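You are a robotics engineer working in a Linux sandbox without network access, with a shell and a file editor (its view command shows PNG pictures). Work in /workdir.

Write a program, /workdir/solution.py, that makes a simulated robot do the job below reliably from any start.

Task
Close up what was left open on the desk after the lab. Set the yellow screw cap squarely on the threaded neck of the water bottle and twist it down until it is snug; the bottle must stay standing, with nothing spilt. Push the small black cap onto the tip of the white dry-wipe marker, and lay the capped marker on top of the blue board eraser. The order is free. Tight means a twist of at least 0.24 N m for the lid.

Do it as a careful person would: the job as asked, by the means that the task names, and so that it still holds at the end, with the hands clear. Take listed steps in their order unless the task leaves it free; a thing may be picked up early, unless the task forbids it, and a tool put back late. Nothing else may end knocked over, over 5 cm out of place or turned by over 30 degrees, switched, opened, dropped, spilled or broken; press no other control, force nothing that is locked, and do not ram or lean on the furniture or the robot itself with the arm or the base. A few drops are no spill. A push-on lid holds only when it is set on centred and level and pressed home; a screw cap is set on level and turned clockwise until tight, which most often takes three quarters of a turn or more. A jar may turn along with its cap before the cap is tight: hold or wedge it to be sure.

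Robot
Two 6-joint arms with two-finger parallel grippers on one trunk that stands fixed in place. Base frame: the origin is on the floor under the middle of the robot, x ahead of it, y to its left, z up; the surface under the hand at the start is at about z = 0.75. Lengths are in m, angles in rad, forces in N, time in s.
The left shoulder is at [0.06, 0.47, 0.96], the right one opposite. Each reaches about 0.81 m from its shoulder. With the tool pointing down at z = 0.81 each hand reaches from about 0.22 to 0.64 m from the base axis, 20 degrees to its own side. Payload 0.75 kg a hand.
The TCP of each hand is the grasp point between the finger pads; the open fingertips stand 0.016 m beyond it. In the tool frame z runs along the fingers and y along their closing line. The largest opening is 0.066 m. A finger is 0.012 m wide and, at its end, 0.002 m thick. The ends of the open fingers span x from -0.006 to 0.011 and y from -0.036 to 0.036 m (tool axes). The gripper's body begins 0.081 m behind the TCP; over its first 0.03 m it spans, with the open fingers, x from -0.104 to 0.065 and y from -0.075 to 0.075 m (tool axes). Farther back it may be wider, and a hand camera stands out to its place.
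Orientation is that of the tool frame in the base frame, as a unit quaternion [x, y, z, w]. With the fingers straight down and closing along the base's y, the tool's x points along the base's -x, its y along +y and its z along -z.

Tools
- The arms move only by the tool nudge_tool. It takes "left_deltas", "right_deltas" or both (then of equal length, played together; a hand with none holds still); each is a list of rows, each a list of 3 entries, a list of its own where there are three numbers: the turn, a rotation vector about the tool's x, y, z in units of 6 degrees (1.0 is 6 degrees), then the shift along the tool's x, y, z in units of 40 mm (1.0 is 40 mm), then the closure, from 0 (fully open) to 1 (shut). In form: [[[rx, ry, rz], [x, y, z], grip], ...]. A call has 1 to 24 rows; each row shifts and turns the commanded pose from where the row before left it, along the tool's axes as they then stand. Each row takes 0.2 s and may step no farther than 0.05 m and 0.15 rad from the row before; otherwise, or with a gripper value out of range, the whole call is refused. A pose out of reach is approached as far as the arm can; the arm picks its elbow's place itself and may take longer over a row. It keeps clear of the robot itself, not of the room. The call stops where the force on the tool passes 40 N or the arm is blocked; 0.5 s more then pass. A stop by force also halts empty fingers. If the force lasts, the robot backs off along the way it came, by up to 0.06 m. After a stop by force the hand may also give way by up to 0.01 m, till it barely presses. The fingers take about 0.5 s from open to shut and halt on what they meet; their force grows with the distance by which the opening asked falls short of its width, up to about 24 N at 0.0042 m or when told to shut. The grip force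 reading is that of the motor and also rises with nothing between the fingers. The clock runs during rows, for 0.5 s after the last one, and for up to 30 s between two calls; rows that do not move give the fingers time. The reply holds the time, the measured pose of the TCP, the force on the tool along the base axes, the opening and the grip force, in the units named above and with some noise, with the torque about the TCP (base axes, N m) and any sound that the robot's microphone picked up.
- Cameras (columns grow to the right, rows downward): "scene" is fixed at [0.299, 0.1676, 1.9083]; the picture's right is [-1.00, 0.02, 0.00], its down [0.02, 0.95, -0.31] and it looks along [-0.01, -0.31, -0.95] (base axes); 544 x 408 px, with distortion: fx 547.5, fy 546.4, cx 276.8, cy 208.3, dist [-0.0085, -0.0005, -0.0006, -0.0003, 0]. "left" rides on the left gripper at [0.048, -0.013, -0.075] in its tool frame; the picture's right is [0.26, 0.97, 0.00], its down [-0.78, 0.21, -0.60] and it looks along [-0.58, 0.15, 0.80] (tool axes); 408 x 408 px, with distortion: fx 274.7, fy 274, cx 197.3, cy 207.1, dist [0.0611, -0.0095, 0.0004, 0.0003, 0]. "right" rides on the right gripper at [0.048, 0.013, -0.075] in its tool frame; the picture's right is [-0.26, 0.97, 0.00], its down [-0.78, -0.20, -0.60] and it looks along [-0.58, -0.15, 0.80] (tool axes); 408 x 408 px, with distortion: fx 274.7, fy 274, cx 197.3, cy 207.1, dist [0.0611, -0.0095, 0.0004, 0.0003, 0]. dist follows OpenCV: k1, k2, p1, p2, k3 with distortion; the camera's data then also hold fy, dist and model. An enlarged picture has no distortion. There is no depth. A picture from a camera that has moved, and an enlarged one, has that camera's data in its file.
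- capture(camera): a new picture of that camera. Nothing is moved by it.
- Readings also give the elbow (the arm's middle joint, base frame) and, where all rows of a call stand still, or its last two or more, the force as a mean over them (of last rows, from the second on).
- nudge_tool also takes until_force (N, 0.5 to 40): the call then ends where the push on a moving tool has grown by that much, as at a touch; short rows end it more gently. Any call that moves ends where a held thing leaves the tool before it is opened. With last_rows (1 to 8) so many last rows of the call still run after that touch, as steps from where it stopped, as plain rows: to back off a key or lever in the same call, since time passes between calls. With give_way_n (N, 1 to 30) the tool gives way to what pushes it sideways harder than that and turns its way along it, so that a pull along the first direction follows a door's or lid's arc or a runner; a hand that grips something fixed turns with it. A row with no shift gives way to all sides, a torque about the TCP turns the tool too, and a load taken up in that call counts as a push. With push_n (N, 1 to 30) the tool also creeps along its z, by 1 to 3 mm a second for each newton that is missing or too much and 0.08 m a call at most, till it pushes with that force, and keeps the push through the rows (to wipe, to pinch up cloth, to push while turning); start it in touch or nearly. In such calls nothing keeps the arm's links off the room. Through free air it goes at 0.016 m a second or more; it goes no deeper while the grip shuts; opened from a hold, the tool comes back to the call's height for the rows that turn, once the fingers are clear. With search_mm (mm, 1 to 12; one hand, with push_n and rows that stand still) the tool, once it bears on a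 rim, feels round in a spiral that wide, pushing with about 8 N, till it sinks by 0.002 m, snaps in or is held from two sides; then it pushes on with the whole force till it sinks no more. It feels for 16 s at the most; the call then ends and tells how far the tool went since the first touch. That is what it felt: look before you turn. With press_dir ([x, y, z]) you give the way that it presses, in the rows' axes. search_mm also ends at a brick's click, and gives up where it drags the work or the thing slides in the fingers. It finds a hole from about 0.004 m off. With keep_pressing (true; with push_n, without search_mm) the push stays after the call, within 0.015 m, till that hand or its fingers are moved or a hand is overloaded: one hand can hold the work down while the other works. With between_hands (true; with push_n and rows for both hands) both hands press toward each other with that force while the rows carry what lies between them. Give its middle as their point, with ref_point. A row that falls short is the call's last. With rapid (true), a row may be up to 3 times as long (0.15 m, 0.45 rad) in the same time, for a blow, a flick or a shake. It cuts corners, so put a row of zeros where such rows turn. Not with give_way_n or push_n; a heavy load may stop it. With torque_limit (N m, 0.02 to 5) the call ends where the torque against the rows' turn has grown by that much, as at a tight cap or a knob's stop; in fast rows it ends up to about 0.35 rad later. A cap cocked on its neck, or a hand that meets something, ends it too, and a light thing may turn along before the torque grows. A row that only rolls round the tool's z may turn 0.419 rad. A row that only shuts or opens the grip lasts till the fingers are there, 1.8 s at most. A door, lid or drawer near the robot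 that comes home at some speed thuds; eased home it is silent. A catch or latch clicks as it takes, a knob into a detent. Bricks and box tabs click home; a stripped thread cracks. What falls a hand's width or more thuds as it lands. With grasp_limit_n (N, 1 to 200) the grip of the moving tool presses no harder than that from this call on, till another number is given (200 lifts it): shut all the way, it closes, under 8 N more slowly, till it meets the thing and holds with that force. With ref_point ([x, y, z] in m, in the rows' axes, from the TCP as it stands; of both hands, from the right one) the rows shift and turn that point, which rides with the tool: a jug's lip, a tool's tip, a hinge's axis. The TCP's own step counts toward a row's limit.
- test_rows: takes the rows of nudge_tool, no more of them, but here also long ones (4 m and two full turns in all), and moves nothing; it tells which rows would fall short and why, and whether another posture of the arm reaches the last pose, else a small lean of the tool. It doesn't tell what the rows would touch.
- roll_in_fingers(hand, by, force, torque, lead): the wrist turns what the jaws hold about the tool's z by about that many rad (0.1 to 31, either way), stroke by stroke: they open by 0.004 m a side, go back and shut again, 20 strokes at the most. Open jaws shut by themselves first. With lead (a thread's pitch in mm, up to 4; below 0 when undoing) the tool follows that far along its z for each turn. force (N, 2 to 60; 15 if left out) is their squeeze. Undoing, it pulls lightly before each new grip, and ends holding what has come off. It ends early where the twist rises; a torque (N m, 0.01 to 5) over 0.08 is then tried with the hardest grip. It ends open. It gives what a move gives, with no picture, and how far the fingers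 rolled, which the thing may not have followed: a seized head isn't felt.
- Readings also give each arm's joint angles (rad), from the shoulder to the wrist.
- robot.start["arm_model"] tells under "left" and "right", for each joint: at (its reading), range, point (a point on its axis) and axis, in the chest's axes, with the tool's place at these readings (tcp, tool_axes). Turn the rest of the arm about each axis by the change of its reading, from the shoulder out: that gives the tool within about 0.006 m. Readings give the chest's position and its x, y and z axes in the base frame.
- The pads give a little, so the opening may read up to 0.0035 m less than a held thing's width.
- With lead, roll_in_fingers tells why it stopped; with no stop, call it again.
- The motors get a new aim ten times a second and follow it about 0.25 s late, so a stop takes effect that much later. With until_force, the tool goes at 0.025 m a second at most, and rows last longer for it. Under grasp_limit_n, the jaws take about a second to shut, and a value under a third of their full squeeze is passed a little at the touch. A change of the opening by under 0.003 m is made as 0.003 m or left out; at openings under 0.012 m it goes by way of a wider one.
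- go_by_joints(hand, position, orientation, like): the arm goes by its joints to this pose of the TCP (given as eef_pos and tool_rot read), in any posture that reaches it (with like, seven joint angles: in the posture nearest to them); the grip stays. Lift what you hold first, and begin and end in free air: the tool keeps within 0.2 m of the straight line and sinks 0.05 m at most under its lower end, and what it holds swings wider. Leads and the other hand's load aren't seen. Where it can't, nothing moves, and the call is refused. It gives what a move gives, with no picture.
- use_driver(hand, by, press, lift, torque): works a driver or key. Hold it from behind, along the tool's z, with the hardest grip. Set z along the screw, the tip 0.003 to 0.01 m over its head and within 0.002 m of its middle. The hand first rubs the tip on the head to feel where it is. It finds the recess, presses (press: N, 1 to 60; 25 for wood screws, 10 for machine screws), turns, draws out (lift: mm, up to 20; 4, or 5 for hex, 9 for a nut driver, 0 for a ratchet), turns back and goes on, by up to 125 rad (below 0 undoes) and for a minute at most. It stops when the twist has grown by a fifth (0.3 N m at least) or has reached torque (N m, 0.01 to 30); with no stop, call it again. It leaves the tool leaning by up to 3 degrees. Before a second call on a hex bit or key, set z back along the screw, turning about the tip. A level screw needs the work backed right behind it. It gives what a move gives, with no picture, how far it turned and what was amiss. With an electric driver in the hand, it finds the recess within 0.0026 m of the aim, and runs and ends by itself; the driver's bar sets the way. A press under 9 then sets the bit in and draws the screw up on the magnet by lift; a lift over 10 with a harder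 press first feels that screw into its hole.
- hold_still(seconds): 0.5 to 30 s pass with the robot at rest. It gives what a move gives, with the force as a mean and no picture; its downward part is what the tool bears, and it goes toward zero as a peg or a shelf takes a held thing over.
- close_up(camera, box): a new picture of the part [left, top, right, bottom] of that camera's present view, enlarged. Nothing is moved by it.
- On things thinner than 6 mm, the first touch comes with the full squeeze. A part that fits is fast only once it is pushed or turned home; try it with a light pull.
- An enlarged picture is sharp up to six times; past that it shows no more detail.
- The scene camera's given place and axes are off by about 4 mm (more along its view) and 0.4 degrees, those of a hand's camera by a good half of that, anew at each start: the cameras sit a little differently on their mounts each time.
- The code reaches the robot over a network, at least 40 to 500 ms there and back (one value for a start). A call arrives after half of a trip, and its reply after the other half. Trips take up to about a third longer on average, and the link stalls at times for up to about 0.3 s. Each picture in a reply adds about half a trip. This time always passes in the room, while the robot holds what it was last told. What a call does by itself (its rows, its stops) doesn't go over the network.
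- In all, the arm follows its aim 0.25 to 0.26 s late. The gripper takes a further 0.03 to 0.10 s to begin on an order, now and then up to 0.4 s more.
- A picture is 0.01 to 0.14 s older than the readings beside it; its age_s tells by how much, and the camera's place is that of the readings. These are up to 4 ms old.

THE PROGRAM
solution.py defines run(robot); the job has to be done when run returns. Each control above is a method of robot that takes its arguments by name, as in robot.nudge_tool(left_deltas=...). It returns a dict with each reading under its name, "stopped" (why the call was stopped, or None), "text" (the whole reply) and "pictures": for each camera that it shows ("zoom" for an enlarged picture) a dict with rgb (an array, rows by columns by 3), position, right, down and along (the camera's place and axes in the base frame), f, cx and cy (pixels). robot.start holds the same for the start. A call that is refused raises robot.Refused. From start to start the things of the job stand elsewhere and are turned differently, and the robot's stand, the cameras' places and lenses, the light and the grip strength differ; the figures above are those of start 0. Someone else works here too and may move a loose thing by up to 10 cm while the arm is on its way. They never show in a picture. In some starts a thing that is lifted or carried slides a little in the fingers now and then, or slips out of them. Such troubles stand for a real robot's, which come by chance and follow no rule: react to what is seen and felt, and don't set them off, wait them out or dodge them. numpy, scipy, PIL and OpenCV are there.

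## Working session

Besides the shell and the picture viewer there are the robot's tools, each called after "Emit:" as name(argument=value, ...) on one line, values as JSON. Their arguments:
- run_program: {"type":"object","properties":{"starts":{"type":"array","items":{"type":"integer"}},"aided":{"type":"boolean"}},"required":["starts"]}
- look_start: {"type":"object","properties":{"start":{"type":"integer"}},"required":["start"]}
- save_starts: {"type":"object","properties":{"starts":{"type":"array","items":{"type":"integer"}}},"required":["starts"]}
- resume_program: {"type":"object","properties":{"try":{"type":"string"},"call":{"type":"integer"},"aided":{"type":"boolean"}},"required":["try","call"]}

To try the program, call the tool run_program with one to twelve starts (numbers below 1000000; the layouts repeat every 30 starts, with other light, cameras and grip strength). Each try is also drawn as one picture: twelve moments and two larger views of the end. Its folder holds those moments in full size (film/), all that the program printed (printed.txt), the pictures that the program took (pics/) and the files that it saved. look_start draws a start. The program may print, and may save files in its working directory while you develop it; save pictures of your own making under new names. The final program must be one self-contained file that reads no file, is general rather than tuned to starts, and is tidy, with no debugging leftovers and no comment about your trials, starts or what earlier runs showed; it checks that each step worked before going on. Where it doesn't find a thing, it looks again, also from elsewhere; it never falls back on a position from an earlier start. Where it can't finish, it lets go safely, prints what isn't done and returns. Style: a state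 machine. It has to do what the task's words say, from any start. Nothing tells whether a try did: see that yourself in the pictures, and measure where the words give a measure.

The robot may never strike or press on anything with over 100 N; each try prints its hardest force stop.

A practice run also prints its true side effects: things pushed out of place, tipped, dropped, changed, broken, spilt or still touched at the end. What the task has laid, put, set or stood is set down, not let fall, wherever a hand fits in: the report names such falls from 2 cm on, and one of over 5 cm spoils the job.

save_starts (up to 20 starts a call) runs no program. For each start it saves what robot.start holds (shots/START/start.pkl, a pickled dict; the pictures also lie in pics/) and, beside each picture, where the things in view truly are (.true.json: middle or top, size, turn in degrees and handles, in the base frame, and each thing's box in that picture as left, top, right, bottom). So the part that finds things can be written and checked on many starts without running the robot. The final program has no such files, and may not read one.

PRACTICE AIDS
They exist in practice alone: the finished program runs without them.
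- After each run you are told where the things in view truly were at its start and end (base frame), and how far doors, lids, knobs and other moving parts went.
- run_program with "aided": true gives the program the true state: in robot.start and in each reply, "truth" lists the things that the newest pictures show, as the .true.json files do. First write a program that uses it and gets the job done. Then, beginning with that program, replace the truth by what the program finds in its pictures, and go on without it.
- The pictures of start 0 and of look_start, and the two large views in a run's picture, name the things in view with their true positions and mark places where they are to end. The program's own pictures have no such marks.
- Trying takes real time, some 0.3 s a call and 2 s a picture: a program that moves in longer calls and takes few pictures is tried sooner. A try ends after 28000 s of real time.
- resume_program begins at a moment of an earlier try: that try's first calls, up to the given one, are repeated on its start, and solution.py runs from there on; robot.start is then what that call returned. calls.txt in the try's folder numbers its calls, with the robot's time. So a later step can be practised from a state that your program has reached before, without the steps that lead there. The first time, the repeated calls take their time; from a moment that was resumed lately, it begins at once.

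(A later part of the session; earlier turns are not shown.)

```bash
cd /workdir; cat src/g_states.py
```

```text
# ------------------------------------------------------------- state machine

LID_HOLD, CAP_HOLD, NECK_HOLD = top_hold(3 * MM), top_hold(12 * MM), top_hold(0.187)
TURNING_HOLD = top_hold(LID_SEAT + 3 * MM)
PRESS_HOLD, PRESS_OPENING = top_hold(CAPPED_MARKER.length), 8 * MM
STEADY_HOLD = hold(98 * DEG, 0.152, 2 * MM)
LEVEL_ANGLES = (90, 75, 105, 65, 115, 57, 123, -90, -75, -105, -65, -115, -57, -123)
SideHolds = namedtuple("SideHolds", "level raising lowering")
MARKER_HOLDS = SideHolds(side_holds(MARKER, LEVEL_ANGLES, (0.062, 0.04)),
                         side_holds(MARKER, (-135, -130, -125), (0.046,)),
                         side_holds(MARKER, (125, 130, 135), (0.058,)))
SIDE_HOLDS = {MARKER: MARKER_HOLDS, CAPPED_MARKER: MARKER_HOLDS} | {
    shape: SideHolds(side_holds(shape, LEVEL_ANGLES, (shape.length / 2,)),
                     side_holds(shape, (-135, -130, -140), (height,)),
                     side_holds(shape, (-45, -50, -40), (shape.length - height,)))
    for shape, height in ((CAP, 0.02), (LID, 0.0095))}
ERASER_HOLDS = [top_hold(tips) @ Pose([x, 0, 0]) for tips in (0.009, 0.016) for x in (0, 0.015, -0.015, 0.03, -0.03)]
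CLIP_OVERHANG, MOST_ERASER_SHIFT = 0.015, 0.035
BETWEEN_HANDS = np.array([0.38, -0.14])
WRIST_UNWOUND, WRIST_WOUND = -2.7, 2.8
SNUG, TIGHT = 0.3, 0.48
MOST_SETBACKS, MOST_DEAD_ENDS, MOST_STEPS, PATIENCE = 16, 2, 200, 1500


def first_possible(options):
    for state, planner in options:
        plan = planner()
        if plan:
            return state, plan
    return None


class Job(Hands):
    """Each state does one step and gives the next state; `decide` picks it from what is known."""

    def __init__(self, robot):
        super().__init__(robot)
        self.plan = self.home = self.eraser_home = None
        self.capped = self.tight = self.inspected = False
        self.turned, self.setbacks, self.dead_ends, self.failures = 0.0, 0, 0, Counter()

    def step(self, state):
        """Runs a state. Whatever goes wrong in it leads to letting go safely and looking anew."""
        self.room.repeats = min(max(self.failures.values(), default=1) - 1, 3)
        try:
            following = state()
            del self.failures[state.__name__]
            return following
        except Exception as trouble:
            print(f"{state.__name__}: {trouble}")
            self.failures[state.__name__] += 1
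            self.setbacks, self.watchful = self.setbacks + 1, False
            if state == self.finish:
                return None
            return self.recover if self.setbacks <= MOST_SETBACKS and self.dead_ends <= MOST_DEAD_ENDS else self.finish

    # What is done, and what can be done next

    def marker_is_laid(self):
        if not self.capped or self.marker.pose is None or self.eraser.pose is None or self.marker.upright:
            return False
        x, y, z = np.abs(self.eraser.pose.local(self.marker.middle))
        return x < 0.035 and y < 0.015 and z > ERASER.length

    def bottle_is_home(self):
        bottle = self.bottle.pose
        return self.home is None or bottle is not None and np.linalg.norm(bottle.p - self.home.p) < 0.04

    def left_to_do(self):
        parts = {"the marker's cap is not pressed home": self.capped,
                 "the marker does not lie on the eraser": self.marker_is_laid(),
                 "the bottle's cap is not tight": self.tight,
                 "the bottle is not back in its place": self.bottle_is_home()}
        return [text for text, done in parts.items() if not done]

    def within_reach(self, spots):
        return [spot for spot in spots if 0.3 < np.linalg.norm(flat(spot - self.right.shoulder)) < LONGEST_REACH]

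    def top_grasps(self, loose):
        """The ways to take an upright cap from above; the marker's not by its clip."""
        if loose is self.lid:
            return self.room.grasps(self.right, loose, [LID_HOLD])
        clip = loose.pose.R[:, 1]
        return self.room.grasps(self.right, loose, [CAP_HOLD], allowed=lambda tool: abs(tool.R[:, 1] @ clip) < 0.55)

    def closing_over(self, base, held, heights, roll=0.0):
        """The best closing line for holding a cap over its base, the wrist rolled about so far; or None."""
        arm, options = self.right, []
        for tool in tools_for(base.pose.moved(UP * heights[0]), held):
            with self.room.supposing(base, None):
                spare = min(self.room.clearance(arm, raised(tool, h - heights[0]), 0.048) for h in heights)
            if spare >= 0:
                options.append((min(spare, 0.015) - 0.01 * abs(joints_for(arm.shoulder, tool)[5] - roll), tool))
        return max(options, key=lambda option: option[0])[1].R[:, 1] if options else None

    def closing_over_marker(self):
        return self.closing_over(self.marker, CAP_HOLD, (CAP_SEAT, NIB_TOP + 0.03))

    def closing_over_bottle(self):
        return self.closing_over(self.bottle, LID_HOLD, (LID_SEAT, NECK_TOP + 0.03), WRIST_UNWOUND)

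    def is_free(self, loose):
        """Whether the hand can take a cap from above, unless it is on already."""
        return loose.pose is None or bool(self.top_grasps(loose))

    def lid_can_be_freed(self):
        return self.lid.toppled or self.room.without(self.bottle, lambda: self.is_free(self.lid))

    def can_be_capped(self):
        return self.closing_over_marker() is not None and self.is_free(self.cap)

    def plan_standing(self, thing, then):
        grasps = self.room.grasps(self.right, thing, SIDE_HOLDS[thing.shape].raising) if thing.lies else []
        spots = self.within_reach(self.room.spots(thing, 0.05, 0.12, thing.middle)) if grasps else []
        return self.room.transfer(self.right, thing, grasps, [standing(spot) for spot in spots[:60:2]], then=then)

    def laying_grasps(self, thing):
        holds = SIDE_HOLDS[thing.shape]
        return self.room.grasps(self.right, thing, holds.level if thing.lies else holds.lowering)

    def plan_laying(self, thing, then):
        spots = self.within_reach(self.room.spots(thing, 0.07, 0.12, thing.middle))
        goals = [lying(thing.shape, spot, a) for spot in spots[:42:3] for a in np.arange(0, 2 * np.pi, np.pi / 8)]
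        return self.room.transfer(self.right, thing, self.laying_grasps(thing), goals, then=then)

    def standing_step(self, thing, then):
        """Stands a thing on its foot, or first lays it where and how that can be done."""
        def stand():
            return self.plan_standing(thing, then)

        return first_possible([(self.stand_up, stand), (self.lay_down, lambda: self.plan_laying(thing, stand))])

    def places_on_eraser(self):
        """Poses along the eraser's top: in its middle, or aside and rolled so that the hand leans that way.

        The cap's clip stands out over the end, for a marker that lies on its clip may roll off later.
        """
        eraser = self.eraser.pose
        poses = [lying(CAPPED_MARKER, eraser.p + CLIP_OVERHANG * along, azimuth(along), DESK_Z + ERASER.length)
                 for along in (eraser.R[:, 0], -eraser.R[:, 0])]
        return [pose @ Pose([side * aside * MM, 0, 0], rot_z(-side * roll * DEG))
                for aside, roll in ((0, 0), (4, 0), (7, 0), (7, 8), (7, 15), (7, 22), (9, 26))
                for pose in poses for side in ((1, -1) if aside else (1,))]

    def eraser_is_free(self):
        for goal in self.places_on_eraser():
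            if any(self.room.ease(self.right, self.marker, held, tool, self.eraser) is not None
                   for held in MARKER_HOLDS.level for tool in tools_for(goal, held)):
                with self.room.supposing(self.marker, goal):
                    if self.lid_can_be_freed():
                        return True
        return False

    def plan_onto_eraser(self):
        return self.room.transfer(self.right, self.marker, self.laying_grasps(self.marker), self.places_on_eraser(),
                                  self.eraser, self.lid_can_be_freed)

    def plan_bottle(self, spots, then=None):
        bottle = self.bottle
        return self.room.transfer(self.right, bottle, self.room.grasps(self.right, bottle, [NECK_HOLD]),
                                  [standing(spot) for spot in spots], then=then)

    def steadying_grasp(self):
        """A hold of the left hand on the bottle that lets the right hand fetch and turn the screw cap."""
        room, found = self.room, None
        room.other_arm = None
        for grasp in room.grasps(self.left, self.bottle, [STEADY_HOLD])[:3]:
            if min(room.clearance(self.left, backed(grasp.tool, d), FULL_OPENING) for d in (0.07, 0.1)) > 0:
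                room.mind(self.left, grasp.tool)
                if self.is_free(self.lid) and self.closing_over_bottle() is not None:
                    found = grasp
                    break
        room.mind(self.left, self.left.pose)
        return found

    def marker_step(self):
        """The next state of the marker's job with its plan, or None where there is no room for it."""
        if self.cap.toppled:
            return self.righting_step(self.cap)
        if not self.room.without(self.marker, self.eraser_is_free if self.capped else lambda: self.is_free(self.cap)):
            return None
        if self.capped:
            return first_possible([(self.lay_on_eraser, self.plan_onto_eraser),
                                   (self.lay_down, lambda: self.plan_laying(self.marker, self.plan_onto_eraser))])
        if self.marker.upright and self.can_be_capped():
            return self.press_cap if self.cap.pose is None else self.set_cap_on, None
        return self.standing_step(self.marker, self.can_be_capped)

    def bottle_step(self):
        """The next state of the bottle's job with its plan, or None."""
        spots = self.room.spots(self.bottle, 0.05, 0.06, BETWEEN_HANDS)
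        return first_possible([(self.steady_bottle, self.steadying_grasp),
                               (self.shift_bottle, lambda: self.plan_bottle(spots[:120], self.steadying_grasp))])

    def homing_step(self):
        """Sets the bottle back in its place, or first at a spot from which that can be done."""
        def go_home(reaches=(0, 0.015, 0.03)):
            return self.plan_bottle([self.home.p + d * heading(a) for d in reaches for a in np.arange(6 if d else 1)])

        def stop_over():
            spots = self.room.spots(self.bottle, 0.05, 0.06, self.home.p)
            return self.plan_bottle(spots[:200:8], lambda: go_home([0]))

        return first_possible([(self.shift_bottle, go_home), (self.shift_bottle, stop_over)])

    def righting_step(self, loose):
        return self.standing_step(loose, lambda: self.is_free(loose))

    def aside_step(self, thing, then):
        """Sets the bottle or the marker aside, if that makes `then` possible."""
        if thing.pose is None or not self.room.without(thing, then):
            return None
        self.room.patience = PATIENCE
        if thing is self.marker:
            return first_possible([(self.lay_down, lambda: self.plan_laying(thing, then))])
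        spots = self.room.spots(thing, 0.05, 0.06, thing.middle)
        return first_possible([(self.shift_bottle, lambda: self.plan_bottle(spots[:200:4], then))])

    def freeing_step(self, loose):
        """Sets aside the bottle, the marker, or both in turn, where they keep the hand from a loose cap."""
        def is_at_hand():
            return self.righting_step(loose) if loose.toppled else self.is_free(loose)

        def is_at_hand_without_marker():
            return self.room.without(self.marker, is_at_hand)

        if is_at_hand():
            return None
        if is_at_hand_without_marker():
            return self.aside_step(self.marker, is_at_hand) or self.aside_step(self.bottle, is_at_hand)
        return self.aside_step(self.bottle, is_at_hand) or self.aside_step(self.bottle, is_at_hand_without_marker)

    def next_step(self):
        """The first state, with its plan, that one of the planners finds; or None."""
        for planner in self.planners():
            self.room.patience = PATIENCE
            step = planner()
            if step:
                return step
        self.room.patience = PATIENCE
        return None

    def eraser_step(self):
        """Shifts the eraser a little, if that makes a next step possible."""
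        room, eraser = self.room, self.eraser
        grasps = room.grasps(self.right, eraser, ERASER_HOLDS)
        goals = room.nearby_places(eraser, self.eraser_home or eraser.pose, MOST_ERASER_SHIFT)
        plan = room.transfer(self.right, eraser, grasps, goals[:10], then=self.next_step)
        return plan and (self.shift_eraser, plan)

    def last_resort(self):
        """Shifts the eraser while nothing lies on it, or first the bottle where that stands too close."""
        if self.missing() or self.room.support_of(self.marker):
            return None
        return self.eraser_step() or self.aside_step(self.bottle, self.eraser_step)

    def planners(self):
        """The ways to go on, in the order in which they are tried."""
        missing = set(self.missing())
        for_marker = not self.marker_is_laid() and not {self.marker, self.cap, self.eraser} & missing
        for_bottle = not self.tight and not {self.bottle, self.lid} & missing
        can_screw = for_bottle and not self.lid.toppled
        goes_home = self.tight and not for_marker or self.dead_ends == MOST_DEAD_ENDS
        ways = [(for_bottle and self.lid.toppled, lambda: self.righting_step(self.lid)),
                (for_marker, self.marker_step),
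                (can_screw and self.capped, self.bottle_step),
                (for_marker, lambda: self.aside_step(self.bottle, self.marker_step)),
                (can_screw and not self.capped, self.bottle_step),
                (for_marker, lambda: self.freeing_step(self.cap)),
                (for_bottle, lambda: self.freeing_step(self.lid)),
                (goes_home and self.bottle not in missing and not self.bottle_is_home(), self.homing_step)]
        return [planner for applies, planner in ways if applies]

    # States

    def start(self):
        self.left.move(LEFT_ASIDE, 0.04)
        self.travel(self.right, RIGHT_ASIDE)
        self.map_desk()
        return self.survey

    def survey(self):
        self.watchful = False
        self.look_around()
        self.capped &= self.marker.shape is CAPPED_MARKER
        self.tight &= self.bottle.shape is CLOSED_BOTTLE
        for loose in (self.lid, self.cap):
            if loose.pose is not None:
                self.examine(loose)
        self.inspected = self.watchful = True
        return self.decide

    def decide(self):
        if not self.left_to_do():
            return self.finish if self.inspected else self.survey
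        self.room.mind(self.left, self.left.pose)
        step = self.next_step() or self.last_resort()
        if step:
            self.inspected, self.dead_ends, (state, self.plan) = False, 0, step
            return state
        self.dead_ends, missing = self.dead_ends + 1, self.missing()
        raise Setback(f"the {missing[0].name} was not found" if missing else "there is no room to go on")

    def carry_out(self):
        thing, grasp, goal, tool, support = self.plan
        self.take(thing, grasp)
        self.put(goal, tool.R[:, 1], support)

    def lay_down(self):
        self.carry_out()
        self.examine(self.plan.thing)
        return self.decide

    def stand_up(self):
        self.carry_out()
        self.examine(self.plan.thing)
        return self.decide

    def shift_eraser(self):
        self.eraser_home = self.eraser_home or self.eraser.pose
        self.carry_out()
        self.examine(self.eraser)
        return self.decide

    def set_cap_on(self):
        arm, marker = self.right, self.marker
        closing, arm.heard = self.closing_over_marker(), ""
        self.take(self.cap, self.top_grasps(self.cap)[0])
        if self.grip_width > 2 * CAP.radius + 0.3 * MM:
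            raise Setback("the fingers hold the marker cap by its clip")
        self.mate(marker, closing, NIB_TOP, NOSE_TOP, 5.5 * MM)
        arm.dip(self.height_over(marker) - CAP_SEAT + MM)
        arm.bear(tool_for(marker.pose, self.held, closing), 0)
        marker.shape = CAPPED_MARKER
        self.let_go()
        return self.press_cap

    def press_cap(self):
        """Presses on the cap's top with the fingertips, harder and harder until it snaps home."""
        arm, marker = self.right, self.marker
        if np.linalg.norm(flat(arm.pose.p - marker.pose.p)) > 0.015:
            self.travel(arm, backed(tool_for(marker.pose, PRESS_HOLD, self.closing_over_marker())))
        self.sight(marker)
        arm.grip(PRESS_OPENING)
        tool = tool_for(marker.pose, PRESS_HOLD, arm.pose.R[:, 1])
        arm.hover(tool, 4 * MM, 0.7 * MM)
        arm.dip(arm.pose.p[2] - tool.p[2] + MM)
        for push in range(3, 34, 3):
            arm.bear(tool, push)
            self.capped = "snap" in arm.heard
            if self.capped or arm.pose.p[2] < tool.p[2] - 6 * MM:
                break
        for share in (0.5, 0):
            arm.bear(tool, share * push)
        arm.move(raised(tool, 0.03), 0.008)
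        arm.grip(FULL_OPENING)
        self.sight(marker)
        if not self.capped:
            raise Setback("the marker cap did not snap home")
        return self.decide

    def lay_on_eraser(self):
        self.carry_out()
        self.sight(self.marker, search=0.014)
        return self.decide

    def shift_bottle(self):
        bottle, grasp, goal, tool, _ = self.plan
        self.home = self.home or bottle.pose
        self.take(bottle, grasp)
        self.carry_low(raised(tool_for(goal, self.held, tool.R[:, 1]), lift_for(BOTTLE)))
        self.put(goal, tool.R[:, 1])
        self.sight(bottle)
        return self.decide

    def steady_bottle(self):
        arm, grasp = self.left, self.plan
        self.examine(self.bottle)
        self.home = self.home or self.bottle.pose
        for distance, height in ((0.1, 0.08), (0.1, 0), (BACK_OFF, 0)):
            tool = tool_for(self.bottle.pose, grasp.held, grasp.tool.R[:, 1])
            self.travel(arm, raised(backed(tool, distance), height))
            arm.look()
        if not arm.sightings:
            raise Setback("the left hand's camera did not find the desk")
        self.sight(self.bottle)
        self.close_on(arm, self.bottle, grasp)
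        self.sight(self.bottle)
        self.room.mind(arm, arm.pose)
        return self.set_lid_on if self.bottle.shape is BOTTLE else self.grip_lid

    def set_lid_on(self):
        closing, grasps = self.closing_over_bottle(), self.top_grasps(self.lid)
        if closing is None or not grasps:
            raise Setback("there is no room to set the screw cap on")
        self.take(self.lid, grasps[0])
        self.mate(self.bottle, closing, NECK_TOP, NECK_TOP, 2 * MM)
        self.bottle.shape, self.turned, self.carried = CLOSED_BOTTLE, 0.0, None
        return self.screw_lid

    def grip_lid(self):
        """Takes the screw cap on the bottle anew, with the wrist turned back."""
        arm, bottle, closing = self.right, self.bottle, self.closing_over_bottle()
        if closing is None:
            raise Setback("there is no room to turn the screw cap")
        grasp = Grasp(TURNING_HOLD, tool_for(bottle.pose, TURNING_HOLD, closing), 0)
        arm.grip(opening_for(LID, LID_HOLD))
        self.travel(arm, backed(grasp.tool))
        self.sight(bottle)
        self.close_on(arm, bottle, grasp)
        self.held, self.grip_width = centred(arm.pose.inverse() @ bottle.pose.moved(UP * LID_SEAT)), arm.opening
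        return self.screw_lid

    def turn_lid(self, angle, push=0):
        """Turns the screw cap clockwise about the bottle's axis."""
        arm = self.right
        closing = rot_z(-angle - arm.command[5] + arm.q[5]) @ arm.pose.R[:, 1]
        arm.bear(tool_for(self.bottle.pose.moved(UP * LID_SEAT), self.held, closing), push)
        self.turned += angle
        if not self.still_holds():
            raise Setback("the fingers have lost the screw cap")

    def screw_lid(self):
        """Turns in wide steps while the cap runs down and in small ones as the twist rises."""
        arm, last, twist, snug_since = self.right, 0.0, 0.0, None
        while twist < TIGHT and (snug_since is None or self.turned < snug_since + 60 * DEG):
            if arm.q[5] > WRIST_WOUND:
                self.release_lid()
                return self.grip_lid
            if self.turned > 720 * DEG:
                return self.lift_lid_off
            self.turn_lid(2.5 * DEG if twist > 0.15 or last > 0.2 else 10 * DEG, 3 if self.turned < 50 * DEG else 0)
            last, twist = arm.twist, (last + arm.twist) / 2
            snug_since = (snug_since or self.turned) if twist > SNUG else None
        if self.turned < 120 * DEG and self.height_over(self.bottle) > LID_SEAT + 2.5 * MM:
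            return self.lift_lid_off
        self.tight = True
        arm.relax()
        self.release_bottle()
        self.release_lid()
        self.sight(self.bottle)
        self.park_left()
        return self.decide

    def lift_lid_off(self):
        """Turns a screw cap back that jams or does not take the thread, and lifts it for a new try."""
        arm = self.right
        while self.turned > 0 and arm.q[5] > WRIST_UNWOUND:
            self.turn_lid(-10 * DEG)
        self.bottle.shape, self.carried = BOTTLE, self.lid
        arm.move(raised(arm.pose, 0.025), 0.005)
        raise Setback("the screw cap did not run down its thread")

    def release_lid(self):
        self.right.relax()
        self.right.grip(opening_for(LID, LID_HOLD))
        self.right.move(backed(self.right.pose), 0.01)

    def release_bottle(self):
        arm = self.left
        if arm.closure > 0:
            arm.relax()
            arm.grip(FULL_OPENING)
            arm.move(raised(arm.pose, 8 * MM), 0.004)
            arm.move(backed(arm.pose, 0.06), 0.01)

    def park_left(self):
        if np.linalg.norm(self.left.pose.p - LEFT_ASIDE.p) > 0.05:
            self.travel(self.left, LEFT_ASIDE)

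    def clear_hands(self):
        """Sets down what the right hand still holds, and lets go with both hands."""
        arm = self.right
        if self.carried is self.bottle:
            self.bottle.pose = standing((arm.pose @ self.held).p)
        if self.carried and arm.opening > self.grip_width / 2:
            self.grip_width = arm.opening
            if self.carried is self.bottle:
                self.set_down_here()
            else:
                self.put_back()
        elif arm.closure == 1:
            self.carried, arm.weight = None, 0.0
            arm.relax()
            arm.grip(min(arm.opening + 0.016, FULL_OPENING))
            with suppress(Setback):
                arm.move(backed(arm.pose, 0.03), 0.01)
        else:
            self.draw_clear(-arm.pose.axis)
        self.release_bottle()
        self.park_left()

    def recover(self):
        self.clear_hands()
        return self.survey if self.desk.wood.any() else self.start

    def finish(self):
        self.watchful = False
        for text in self.left_to_do():
            print("Not done:", text)
        self.clear_hands()
        self.travel(self.right, LOOKOUTS[0][0])
        return None


def run(robot):
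    job = Job(robot)
    state = job.start
    for _ in range(MOST_STEPS):
        state = job.step(state)
        if state is None:
            return
    job.step(job.finish)
```

```bash
cd /workdir; python - <<'E'
import numpy as np
R={901:((.412,-.235),(.41,-.243),(.44,-.187),(.307,-.205),(.307,-.209)),
902:((.462,-.243),(.462,-.255),(.469,-.188),(.318,-.365),(.311,-.367)),
903:((.393,-.249),(.385,-.257),(.438,-.217),(.289,-.38),(.287,-.382)),
904:((.328,-.239),(.326,-.247),(.345,-.187),(.264,-.399),(.295,-.396)),
905:((.278,-.278),(.288,-.282),(.234,-.243),(.402,-.335),(.401,-.336)),
906:((.471,-.263),(.462,-.257),(.518,-.292),(.366,-.3),(.366,-.3)),
907:((.433,-.213),(.424,-.214),(.488,-.208),(.256,-.218),(.254,-.218)),
908:((.448,-.191),(.457,-.197),(.419,-.143),(.301,-.366),(.302,-.365)),
909:((.267,-.204),(.278,-.207),(.212,-.193),(.402,-.24),(.403,-.24)),
910:((.267,-.192),(.257,-.19),(.315,-.219),(.459,-.274),(.46,-.271)),
912:((.407,-.204),(.411,-.214),(.374,-.16),(.325,-.288),(.326,-.287)),
913:((.44,-.257),(.446,-.262),(.397,-.222),(.284,-.24),(.285,-.243))}
for k,(m,e,c,b0,b1) in R.items():
    d=lambda a,b:1000*np.hypot(a[0]-b[0],a[1]-b[1])
    print(k,'marker-eraser %.0f mm  cap-marker %.1f mm  bottle shift %.0f mm'%(d(m,e),d(m,c),d(b0,b1)))
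E
cat dev/replay.py | head -40; cat dev/probe.py | head -30; for s in 902 904 905 907; do echo == $s; awk '{print $4}' runs/057_start$s/calls.txt | uniq -c | awk '{s+=$1; if($1>=18) print s-$1+1, s, $2}'; done
```

```text
901 marker-eraser 8 mm  cap-marker 55.6 mm  bottle shift 4 mm
902 marker-eraser 12 mm  cap-marker 55.4 mm  bottle shift 7 mm
903 marker-eraser 11 mm  cap-marker 55.2 mm  bottle shift 3 mm
904 marker-eraser 8 mm  cap-marker 54.7 mm  bottle shift 31 mm
905 marker-eraser 11 mm  cap-marker 56.2 mm  bottle shift 1 mm
906 marker-eraser 11 mm  cap-marker 55.2 mm  bottle shift 0 mm
907 marker-eraser 9 mm  cap-marker 55.2 mm  bottle shift 2 mm
908 marker-eraser 11 mm  cap-marker 56.1 mm  bottle shift 1 mm
909 marker-eraser 11 mm  cap-marker 56.1 mm  bottle shift 1 mm
910 marker-eraser 10 mm  cap-marker 55.1 mm  bottle shift 3 mm
912 marker-eraser 11 mm  cap-marker 55.0 mm  bottle shift 1 mm
913 marker-eraser 8 mm  cap-marker 55.4 mm  bottle shift 3 mm
"""offline replay of a logged run; collects the fits"""
from h import *
class Player:
    class Refused(Exception): pass
    def __init__(s,log,i=1): s.log=log; s.i=i; s.start=log[0][2]
    def __getattr__(s,n):
        def g(**k):
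            if s.i>=len(s.log): raise EOFError
            m,kk,r=s.log[s.i]
            while m=='capture' and n!='capture': s.i+=1; m,kk,r=s.log[s.i]
            assert m==n,(s.i,m,n); s.i+=1; return r
        return g
import numpy as np
def run(robot):
    s = robot.start
    print(s.get("time"), s["right_eef_pos"], s["right_force"], s["right_width"], s["right_joint angles"], s.get("heard"))
    r = robot.close_up(camera="right", box=[100,60,300,260])
    for t in r.get("truth", []):
        if "marker" in t["name"]: print(t)
    r = robot.capture(camera="scene")
    for t in r.get("truth", []):
        if "marker" in t["name"]: print(t)
== 902
120 138 nudge_tool
318 362 nudge_tool
== 904
349 400 nudge_tool
== 905
136 168 nudge_tool
380 429 nudge_tool
== 907
347 398 nudge_tool
```

View /workdir/runs/057_start904/film.png

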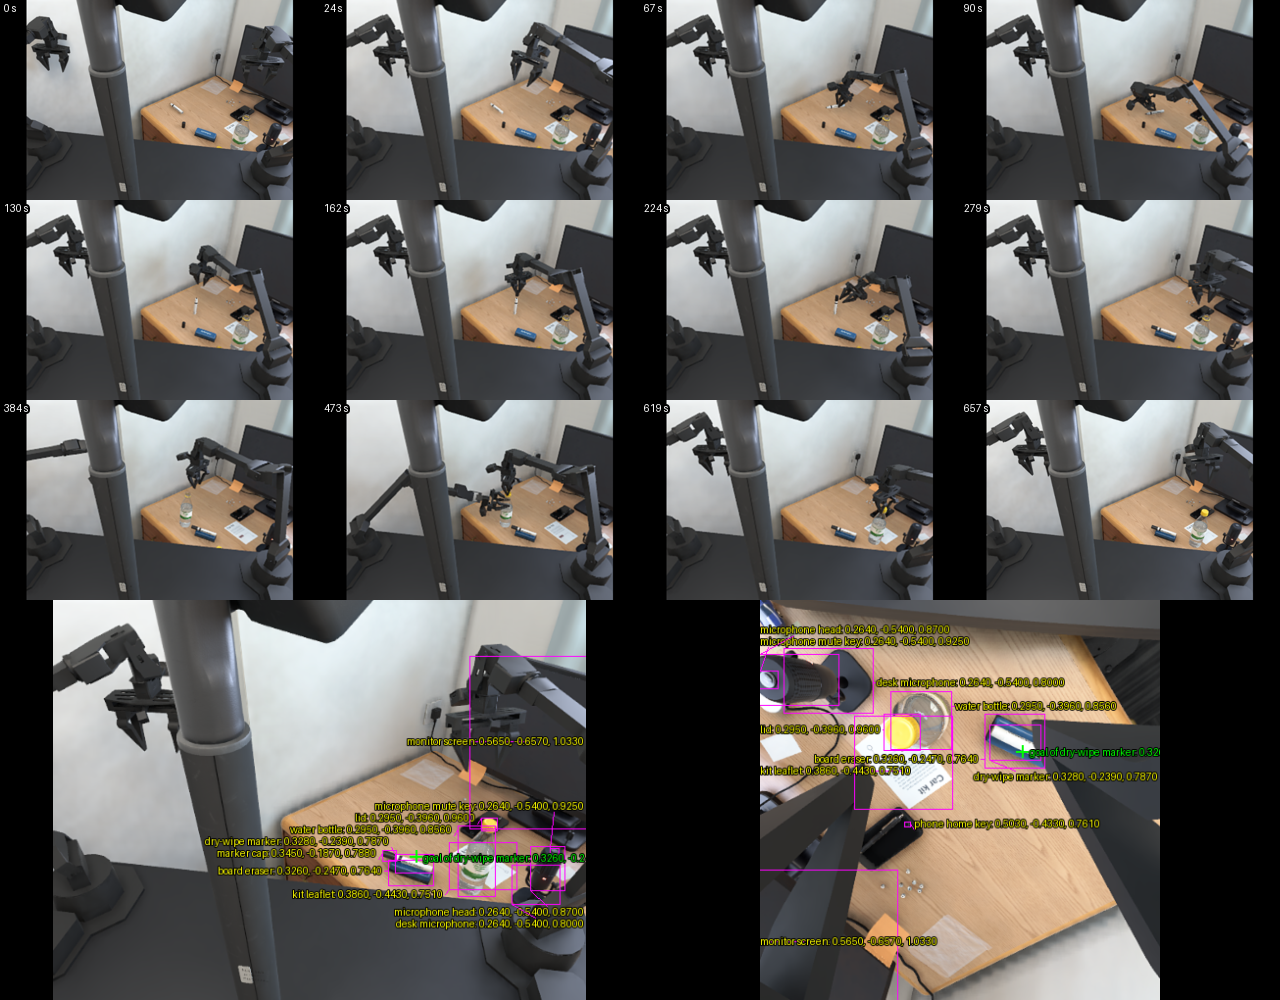

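View /workdir/runs/057_start905/film.png

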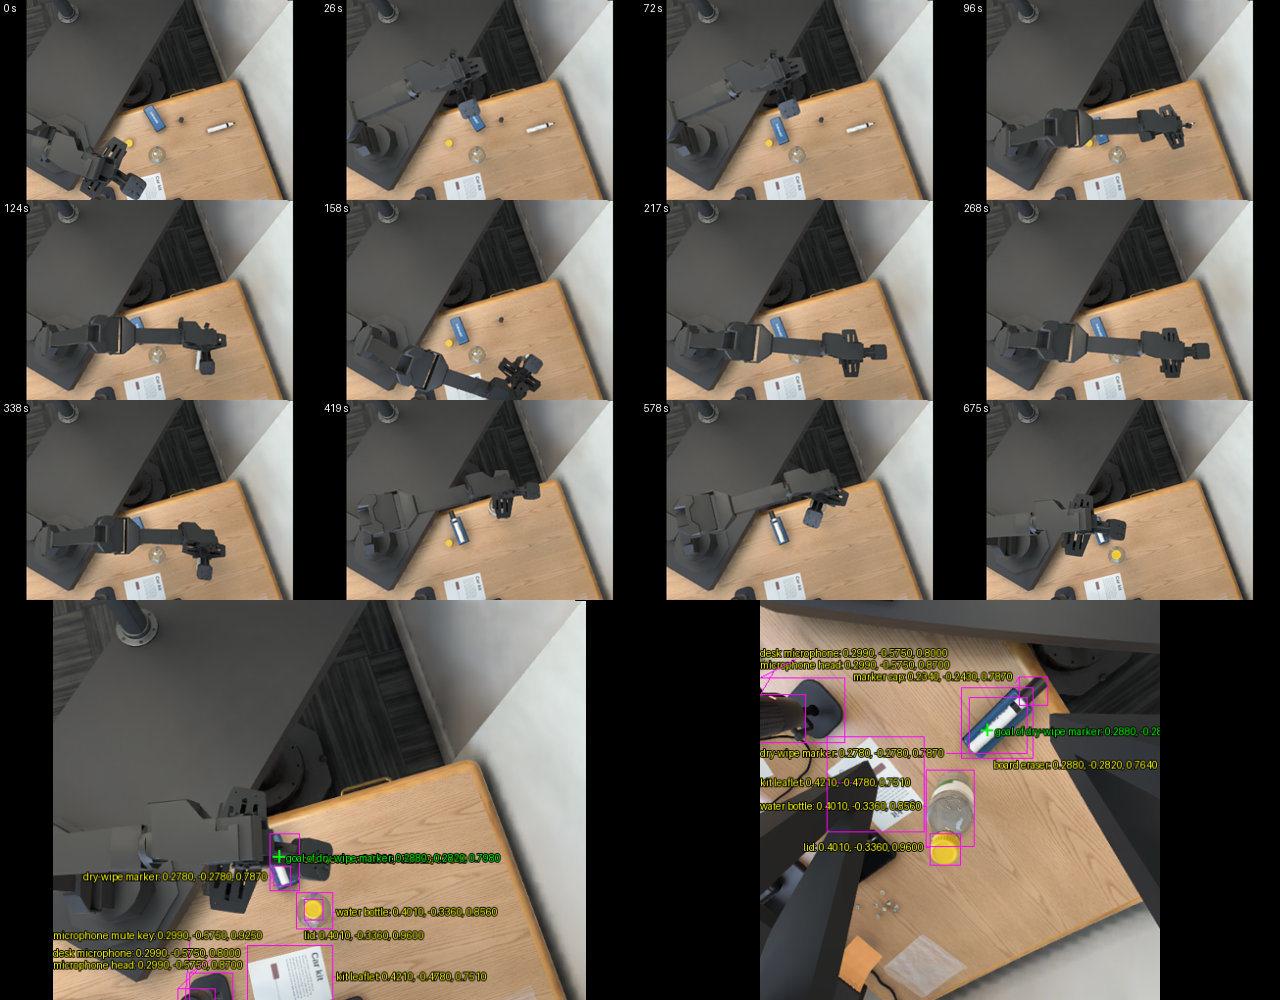

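```bash
cd /workdir; for s in 904 905; do echo == $s; awk 'NR>1{printf "%s:%.1f%s ", $1, $2-p, ($4=="nudge_tool"?"":"*")} {p=$2}' runs/057_start$s/calls.txt | tr ' ' '\n' | awk -F: -v a=$([ $s = 904 ] && echo 345 || echo 376) '$1>=a && $1<=a+60' | tr '\n' ' '; echo; done; grep -n "twist" solution.py; grep -n "def relax" -A10 solution.py; grep -n "def twist" -B1 -A6 solution.py
```

```text
== 904
345:1.8 346:0.3* 347:0.5* 348:1.0* 349:1.6 350:1.2 351:1.4 352:1.5 353:1.4 354:1.2 355:1.3 356:1.4 357:1.6 358:1.6 359:1.6 360:1.6 361:1.7 362:1.6 363:1.6 364:1.6 365:1.7 366:1.7 367:1.6 368:1.6 369:1.7 370:1.6 371:1.6 372:1.7 373:1.6 374:1.6 375:1.7 376:1.6 377:1.6 378:1.6 379:1.6 380:1.7 381:1.6 382:1.6 383:1.6 384:1.7 385:1.6 386:1.7 387:1.6 388:1.7 389:1.6 390:1.6 391:1.6 392:1.8 393:1.2 394:1.2 395:1.7 396:1.6 397:2.2 398:1.3 399:1.6 400:2.0 401:0.3* 402:0.7* 403:4.8 404:3.0 405:0.3* 
== 905
376:1.8 377:0.3* 378:0.4* 379:1.0* 380:1.3 381:1.2 382:1.2 383:1.2 384:1.2 385:1.1 386:1.2 387:1.4 388:1.6 389:1.5 390:1.6 391:1.6 392:1.6 393:1.6 394:1.6 395:1.5 396:1.6 397:1.6 398:1.6 399:1.6 400:1.5 401:1.6 402:1.6 403:1.6 404:1.6 405:1.6 406:1.5 407:1.6 408:1.6 409:1.6 410:1.6 411:1.6 412:1.6 413:1.6 414:1.6 415:1.5 416:1.6 417:1.6 418:1.6 419:1.6 420:1.6 421:1.5 422:1.2 423:1.2 424:1.6 425:1.6 426:2.4 427:1.1 428:1.6 429:2.0 430:0.3* 431:0.6* 432:3.4 433:3.4 434:0.3* 435:1.5 436:4.1 
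689:        self.twist = -np.dot(reply[self.side + "_wrist_torque"], self.measured.axis)
2358:        """Turns in wide steps while the cap runs down and in small ones as the twist rises."""
2359:        arm, last, twist, snug_since = self.right, 0.0, 0.0, None
2360:        while twist < TIGHT and (snug_since is None or self.turned < snug_since + 60 * DEG):
2366:            self.turn_lid(2.5 * DEG if twist > 0.15 or last > 0.2 else 10 * DEG, 3 if self.turned < 50 * DEG else 0)
2367:            last, twist = arm.twist, (last + arm.twist) / 2
2368:            snug_since = (snug_since or self.turned) if twist > SNUG else None
774:    def relax(self):
775-        """Takes the strain out of the joints, so that the hand stays where it is when it lets go."""
776-        self.load = self.strain(self.q, 0)
777-        self.play(self.rows_to([self.q + self.lead.mean(0) + self.load]) + self.still(1))
778-
779-    def settle(self, goal, within, weight=POSE_WEIGHT, tries=12):
780-        """Trims the pose until its weighted gap to the goal is within so much."""
781-        for attempt in range(tries):
782-            gap = weight @ self.pose.gap_to(goal)
783-            if np.linalg.norm(gap) < within * (1 + attempt / tries):
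784-                return True
```

```bash
cd /workdir; cat > solution.py <<'E'
def run(robot):
    s = robot.start
    print("at the last turn:", s.get("time"), "torque", s["right_wrist_torque"], "left", s["left_wrist_torque"], "width", s["right_width"])
    r = robot.hold_still(seconds=1)
    print("held still:", r["right_wrist_torque"], "left", r["left_wrist_torque"])
E
```

```text
(no output)
```

Emit:
resume_program(try="057_start905", call=421)

```text
start 905: the program ran to its end; ended at 560 s after 1 calls; force stops 0; side effects: spare water was pushed out of place; spare water is still touched; spare water/cap is still touched; picture: runs/058_start905/film.png
truly, at the start (base frame, m): dry-wipe marker middle [0.576, -0.108, 0.758], turned -45.0 degrees; board eraser middle [0.317, -0.208, 0.764], turned -30.0 degrees; water bottle middle [0.402, -0.335, 0.856], turned -14.0 degrees; microphone mute key middle [0.299, -0.575, 0.925], slid to -0.0 (shut 0.0, open 0.002); microphone head middle [0.299, -0.575, 0.87], turned to -0.0 degrees (shut 0.0, open 35.0); lid middle [0.276, -0.346, 0.756], turned -45.0 degrees; desk microphone middle [0.299, -0.575, 0.8], turned -45.0 degrees; kit leaflet middle [0.421, -0.478, 0.751], its own corners [[0.331, -0.489, 0.75], [0.402, -0.567, 0.751], [0.512, -0.467, 0.75], [0.441, -0.389, 0.75]], 100% lying open; monitor screen middle [0.6, -0.692, 1.033], turned to -0.0 degrees (shut 0.0, open 15.0); microphone cord middle [0.433, -0.653, 0.781]; phone home key middle [0.539, -0.468, 0.761], slid to -0.0 (shut 0.0, open 0.002); blue car rear right wheel middle [0.221, -0.663, 0.756], turned to 2.1 degrees (shut 0.0, open 360.0); white bottle cap middle [0.336, -0.689, 0.76], turned -45.0 degrees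; pen middle [0.569, -0.524, 0.765], turned -42.0 degrees; blue toy car middle [0.208, -0.684, 0.762], turned -146.0 degrees; marker cap middle [0.418, -0.164, 0.767], turned -45.0 degrees
truly, at the end (base frame, m): dry-wipe marker middle [0.278, -0.278, 0.787], turned -129.0 degrees; board eraser middle [0.288, -0.282, 0.764], turned -39.0 degrees; water bottle middle [0.382, -0.136, 0.857], turned -14.0 degrees; lid middle [0.382, -0.136, 0.96], turned -170.0 degrees; marker cap middle [0.234, -0.243, 0.787], turned -130.0 degrees; top left desk drawer middle [0.538, -0.201, 0.614], slid to 0.0 (shut 0.0, open 0.4); kit leaflet middle [0.421, -0.478, 0.751], its own corners [[0.331, -0.489, 0.75], [0.402, -0.567, 0.751], [0.512, -0.467, 0.75], [0.441, -0.389, 0.75]], 100% lying open; phone home key middle [0.539, -0.468, 0.761], slid to -0.0 (shut 0.0, open 0.002); microphone mute key middle [0.299, -0.575, 0.925], slid to -0.0 (shut 0.0, open 0.002)
truly, parts that move: microphone mute key slides from 0 (shut) to 2 (open) mm: -0 at the start, -0 to -0 on the way, -0 at the end; microphone head turns from 0 (shut) to 35 (open) degrees: -0 at the start, -0 to -0 on the way, -0 at the end; monitor screen turns from 0 (shut) to 15 (open) degrees: -0 at the start, -0 to -0 on the way, -0 at the end; phone home key slides from 0 (shut) to 2 (open) mm: -0 at the start, -0 to -0 on the way, -0 at the end; blue car rear right wheel turns from 0 (shut) to 360 (open) degrees: 2.1 at the start, 2.1 to 2.1 on the way, 2.1 at the end; top left desk drawer slides from 0 (shut) to 400 (open) mm: 0 at the start, 0 to 0 on the way, 0 at the end; middle left desk drawer slides from 0 (shut) to 400 (open) mm: 0 at the start, 0 to 0 on the way, 0 at the end
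at the last turn: 557.9 torque [0.28, -0.38, 0.53] left [0.03, 0.04, -0.27] width 0.0307
held still: [0.28, -0.39, 0.52] left [-0.04, 0.03, -0.31]
```

Emit:
resume_program(try="057_start904", call=392)

```text
start 904: the program ran to its end; ended at 512 s after 1 calls; force stops 0; side effects: spare water was pushed out of place; spare water is still touched; spare water/cap is still touched; picture: runs/059_start904/film.png
truly, at the start (base frame, m): dry-wipe marker middle [0.541, -0.073, 0.758], turned -45.0 degrees; board eraser middle [0.326, -0.247, 0.764], turned 71.0 degrees; water bottle middle [0.264, -0.399, 0.856], turned -95.0 degrees; microphone mute key middle [0.264, -0.54, 0.925], slid to -0.0 (shut 0.0, open 0.002); microphone head middle [0.264, -0.54, 0.87], turned to -0.0 degrees (shut 0.0, open 35.0); lid middle [0.24, -0.311, 0.756], turned -45.0 degrees; monitor screen middle [0.565, -0.657, 1.033], turned to -0.0 degrees (shut 0.0, open 15.0); kit leaflet middle [0.386, -0.443, 0.751], its own corners [[0.296, -0.453, 0.75], [0.366, -0.531, 0.751], [0.476, -0.432, 0.75], [0.406, -0.354, 0.75]], 100% lying open; desk microphone middle [0.264, -0.54, 0.8], turned -45.0 degrees; phone home key middle [0.503, -0.433, 0.761], slid to -0.0 (shut 0.0, open 0.002); microphone cord middle [0.398, -0.617, 0.781]; pen middle [0.534, -0.489, 0.765], turned -42.0 degrees; white bottle cap middle [0.301, -0.654, 0.76], turned -45.0 degrees; blue car rear right wheel middle [0.185, -0.628, 0.756], turned to 2.1 degrees (shut 0.0, open 360.0)
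truly, at the end (base frame, m): dry-wipe marker middle [0.328, -0.239, 0.787], turned -19.0 degrees; board eraser middle [0.326, -0.247, 0.764], turned 71.0 degrees; water bottle middle [0.406, -0.135, 0.857], turned -95.0 degrees; lid middle [0.406, -0.135, 0.96], turned 38.0 degrees; marker cap middle [0.345, -0.187, 0.788], turned 161.0 degrees; top left desk drawer middle [0.503, -0.165, 0.614], slid to 0.0 (shut 0.0, open 0.4); kit leaflet middle [0.386, -0.443, 0.751], its own corners [[0.296, -0.453, 0.75], [0.366, -0.531, 0.751], [0.476, -0.432, 0.75], [0.406, -0.354, 0.75]], 100% lying open; pen middle [0.534, -0.489, 0.765], turned -42.0 degrees; mobile phone middle [0.55, -0.479, 0.755], turned -45.0 degrees; microphone head middle [0.264, -0.54, 0.87], turned to -0.0 degrees (shut 0.0, open 35.0); sticky note leaf middle [0.718, -0.45, 0.839], its own corners [[0.729, -0.409, 0.817], [0.678, -0.46, 0.817], [0.702, -0.484, 0.866], [0.753, -0.433, 0.866]], 61% lying open
truly, parts that move: microphone mute key slides from 0 (shut) to 2 (open) mm: -0 at the start, -0 to -0 on the way, -0 at the end; microphone head turns from 0 (shut) to 35 (open) degrees: -0 at the start, -0 to -0 on the way, -0 at the end; monitor screen turns from 0 (shut) to 15 (open) degrees: -0 at the start, -0 to -0 on the way, -0 at the end; phone home key slides from 0 (shut) to 2 (open) mm: -0 at the start, -0 to -0 on the way, -0 at the end; blue car rear right wheel turns from 0 (shut) to 360 (open) degrees: 2.1 at the start, 2.1 to 2.1 on the way, 2.1 at the end; top left desk drawer slides from 0 (shut) to 400 (open) mm: 0 at the start, 0 to 0 on the way, 0 at the end; middle left desk drawer slides from 0 (shut) to 400 (open) mm: 0 at the start, 0 to 0 on the way, 0 at the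 end
at the last turn: 510.3 torque [0.19, 0.09, 0.52] left [0.07, 0.12, -0.13] width 0.0304
held still: [0.12, 0.15, 0.44] left [0.05, 0.12, -0.15]
```

```bash
cd /workdir; cp dev/final_057.py solution.py; cmp solution.py runs/057_start904/solution.py && echo "solution.py is the version tried in run 057"
```

```text
solution.py is the version tried in run 057
```

```bash
cd /workdir; cmp solution.py dev/final_057.py && echo same; grep -nE "^\s*(import|from) " solution.py; grep -nE "open\(|pickle|truth|imwrite|imread|\.save|np\.load|TODO|debug" solution.py; grep -n "print(" solution.py; grep -niE "trial|earlier run|start [0-9]|practice" solution.py; python -c "
import importlib.util as u; s=u.spec_from_file_location('s','solution.py'); m=u.module_from_spec(s); s.loader.exec_module(m); print('run' in dir(m))"
```

```text
same
12:import copy
13:from collections import Counter, namedtuple
14:from contextlib import contextmanager, suppress
15:from functools import lru_cache
17:import cv2
18:import numpy as np
19:from scipy.optimize import least_squares
20:from scipy.sparse.csgraph import dijkstra
21:from scipy.spatial import cKDTree
22:from scipy.spatial.transform import Rotation
1984:            print(f"{state.__name__}: {trouble}")
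2434:            print("Not done:", text)
True
```

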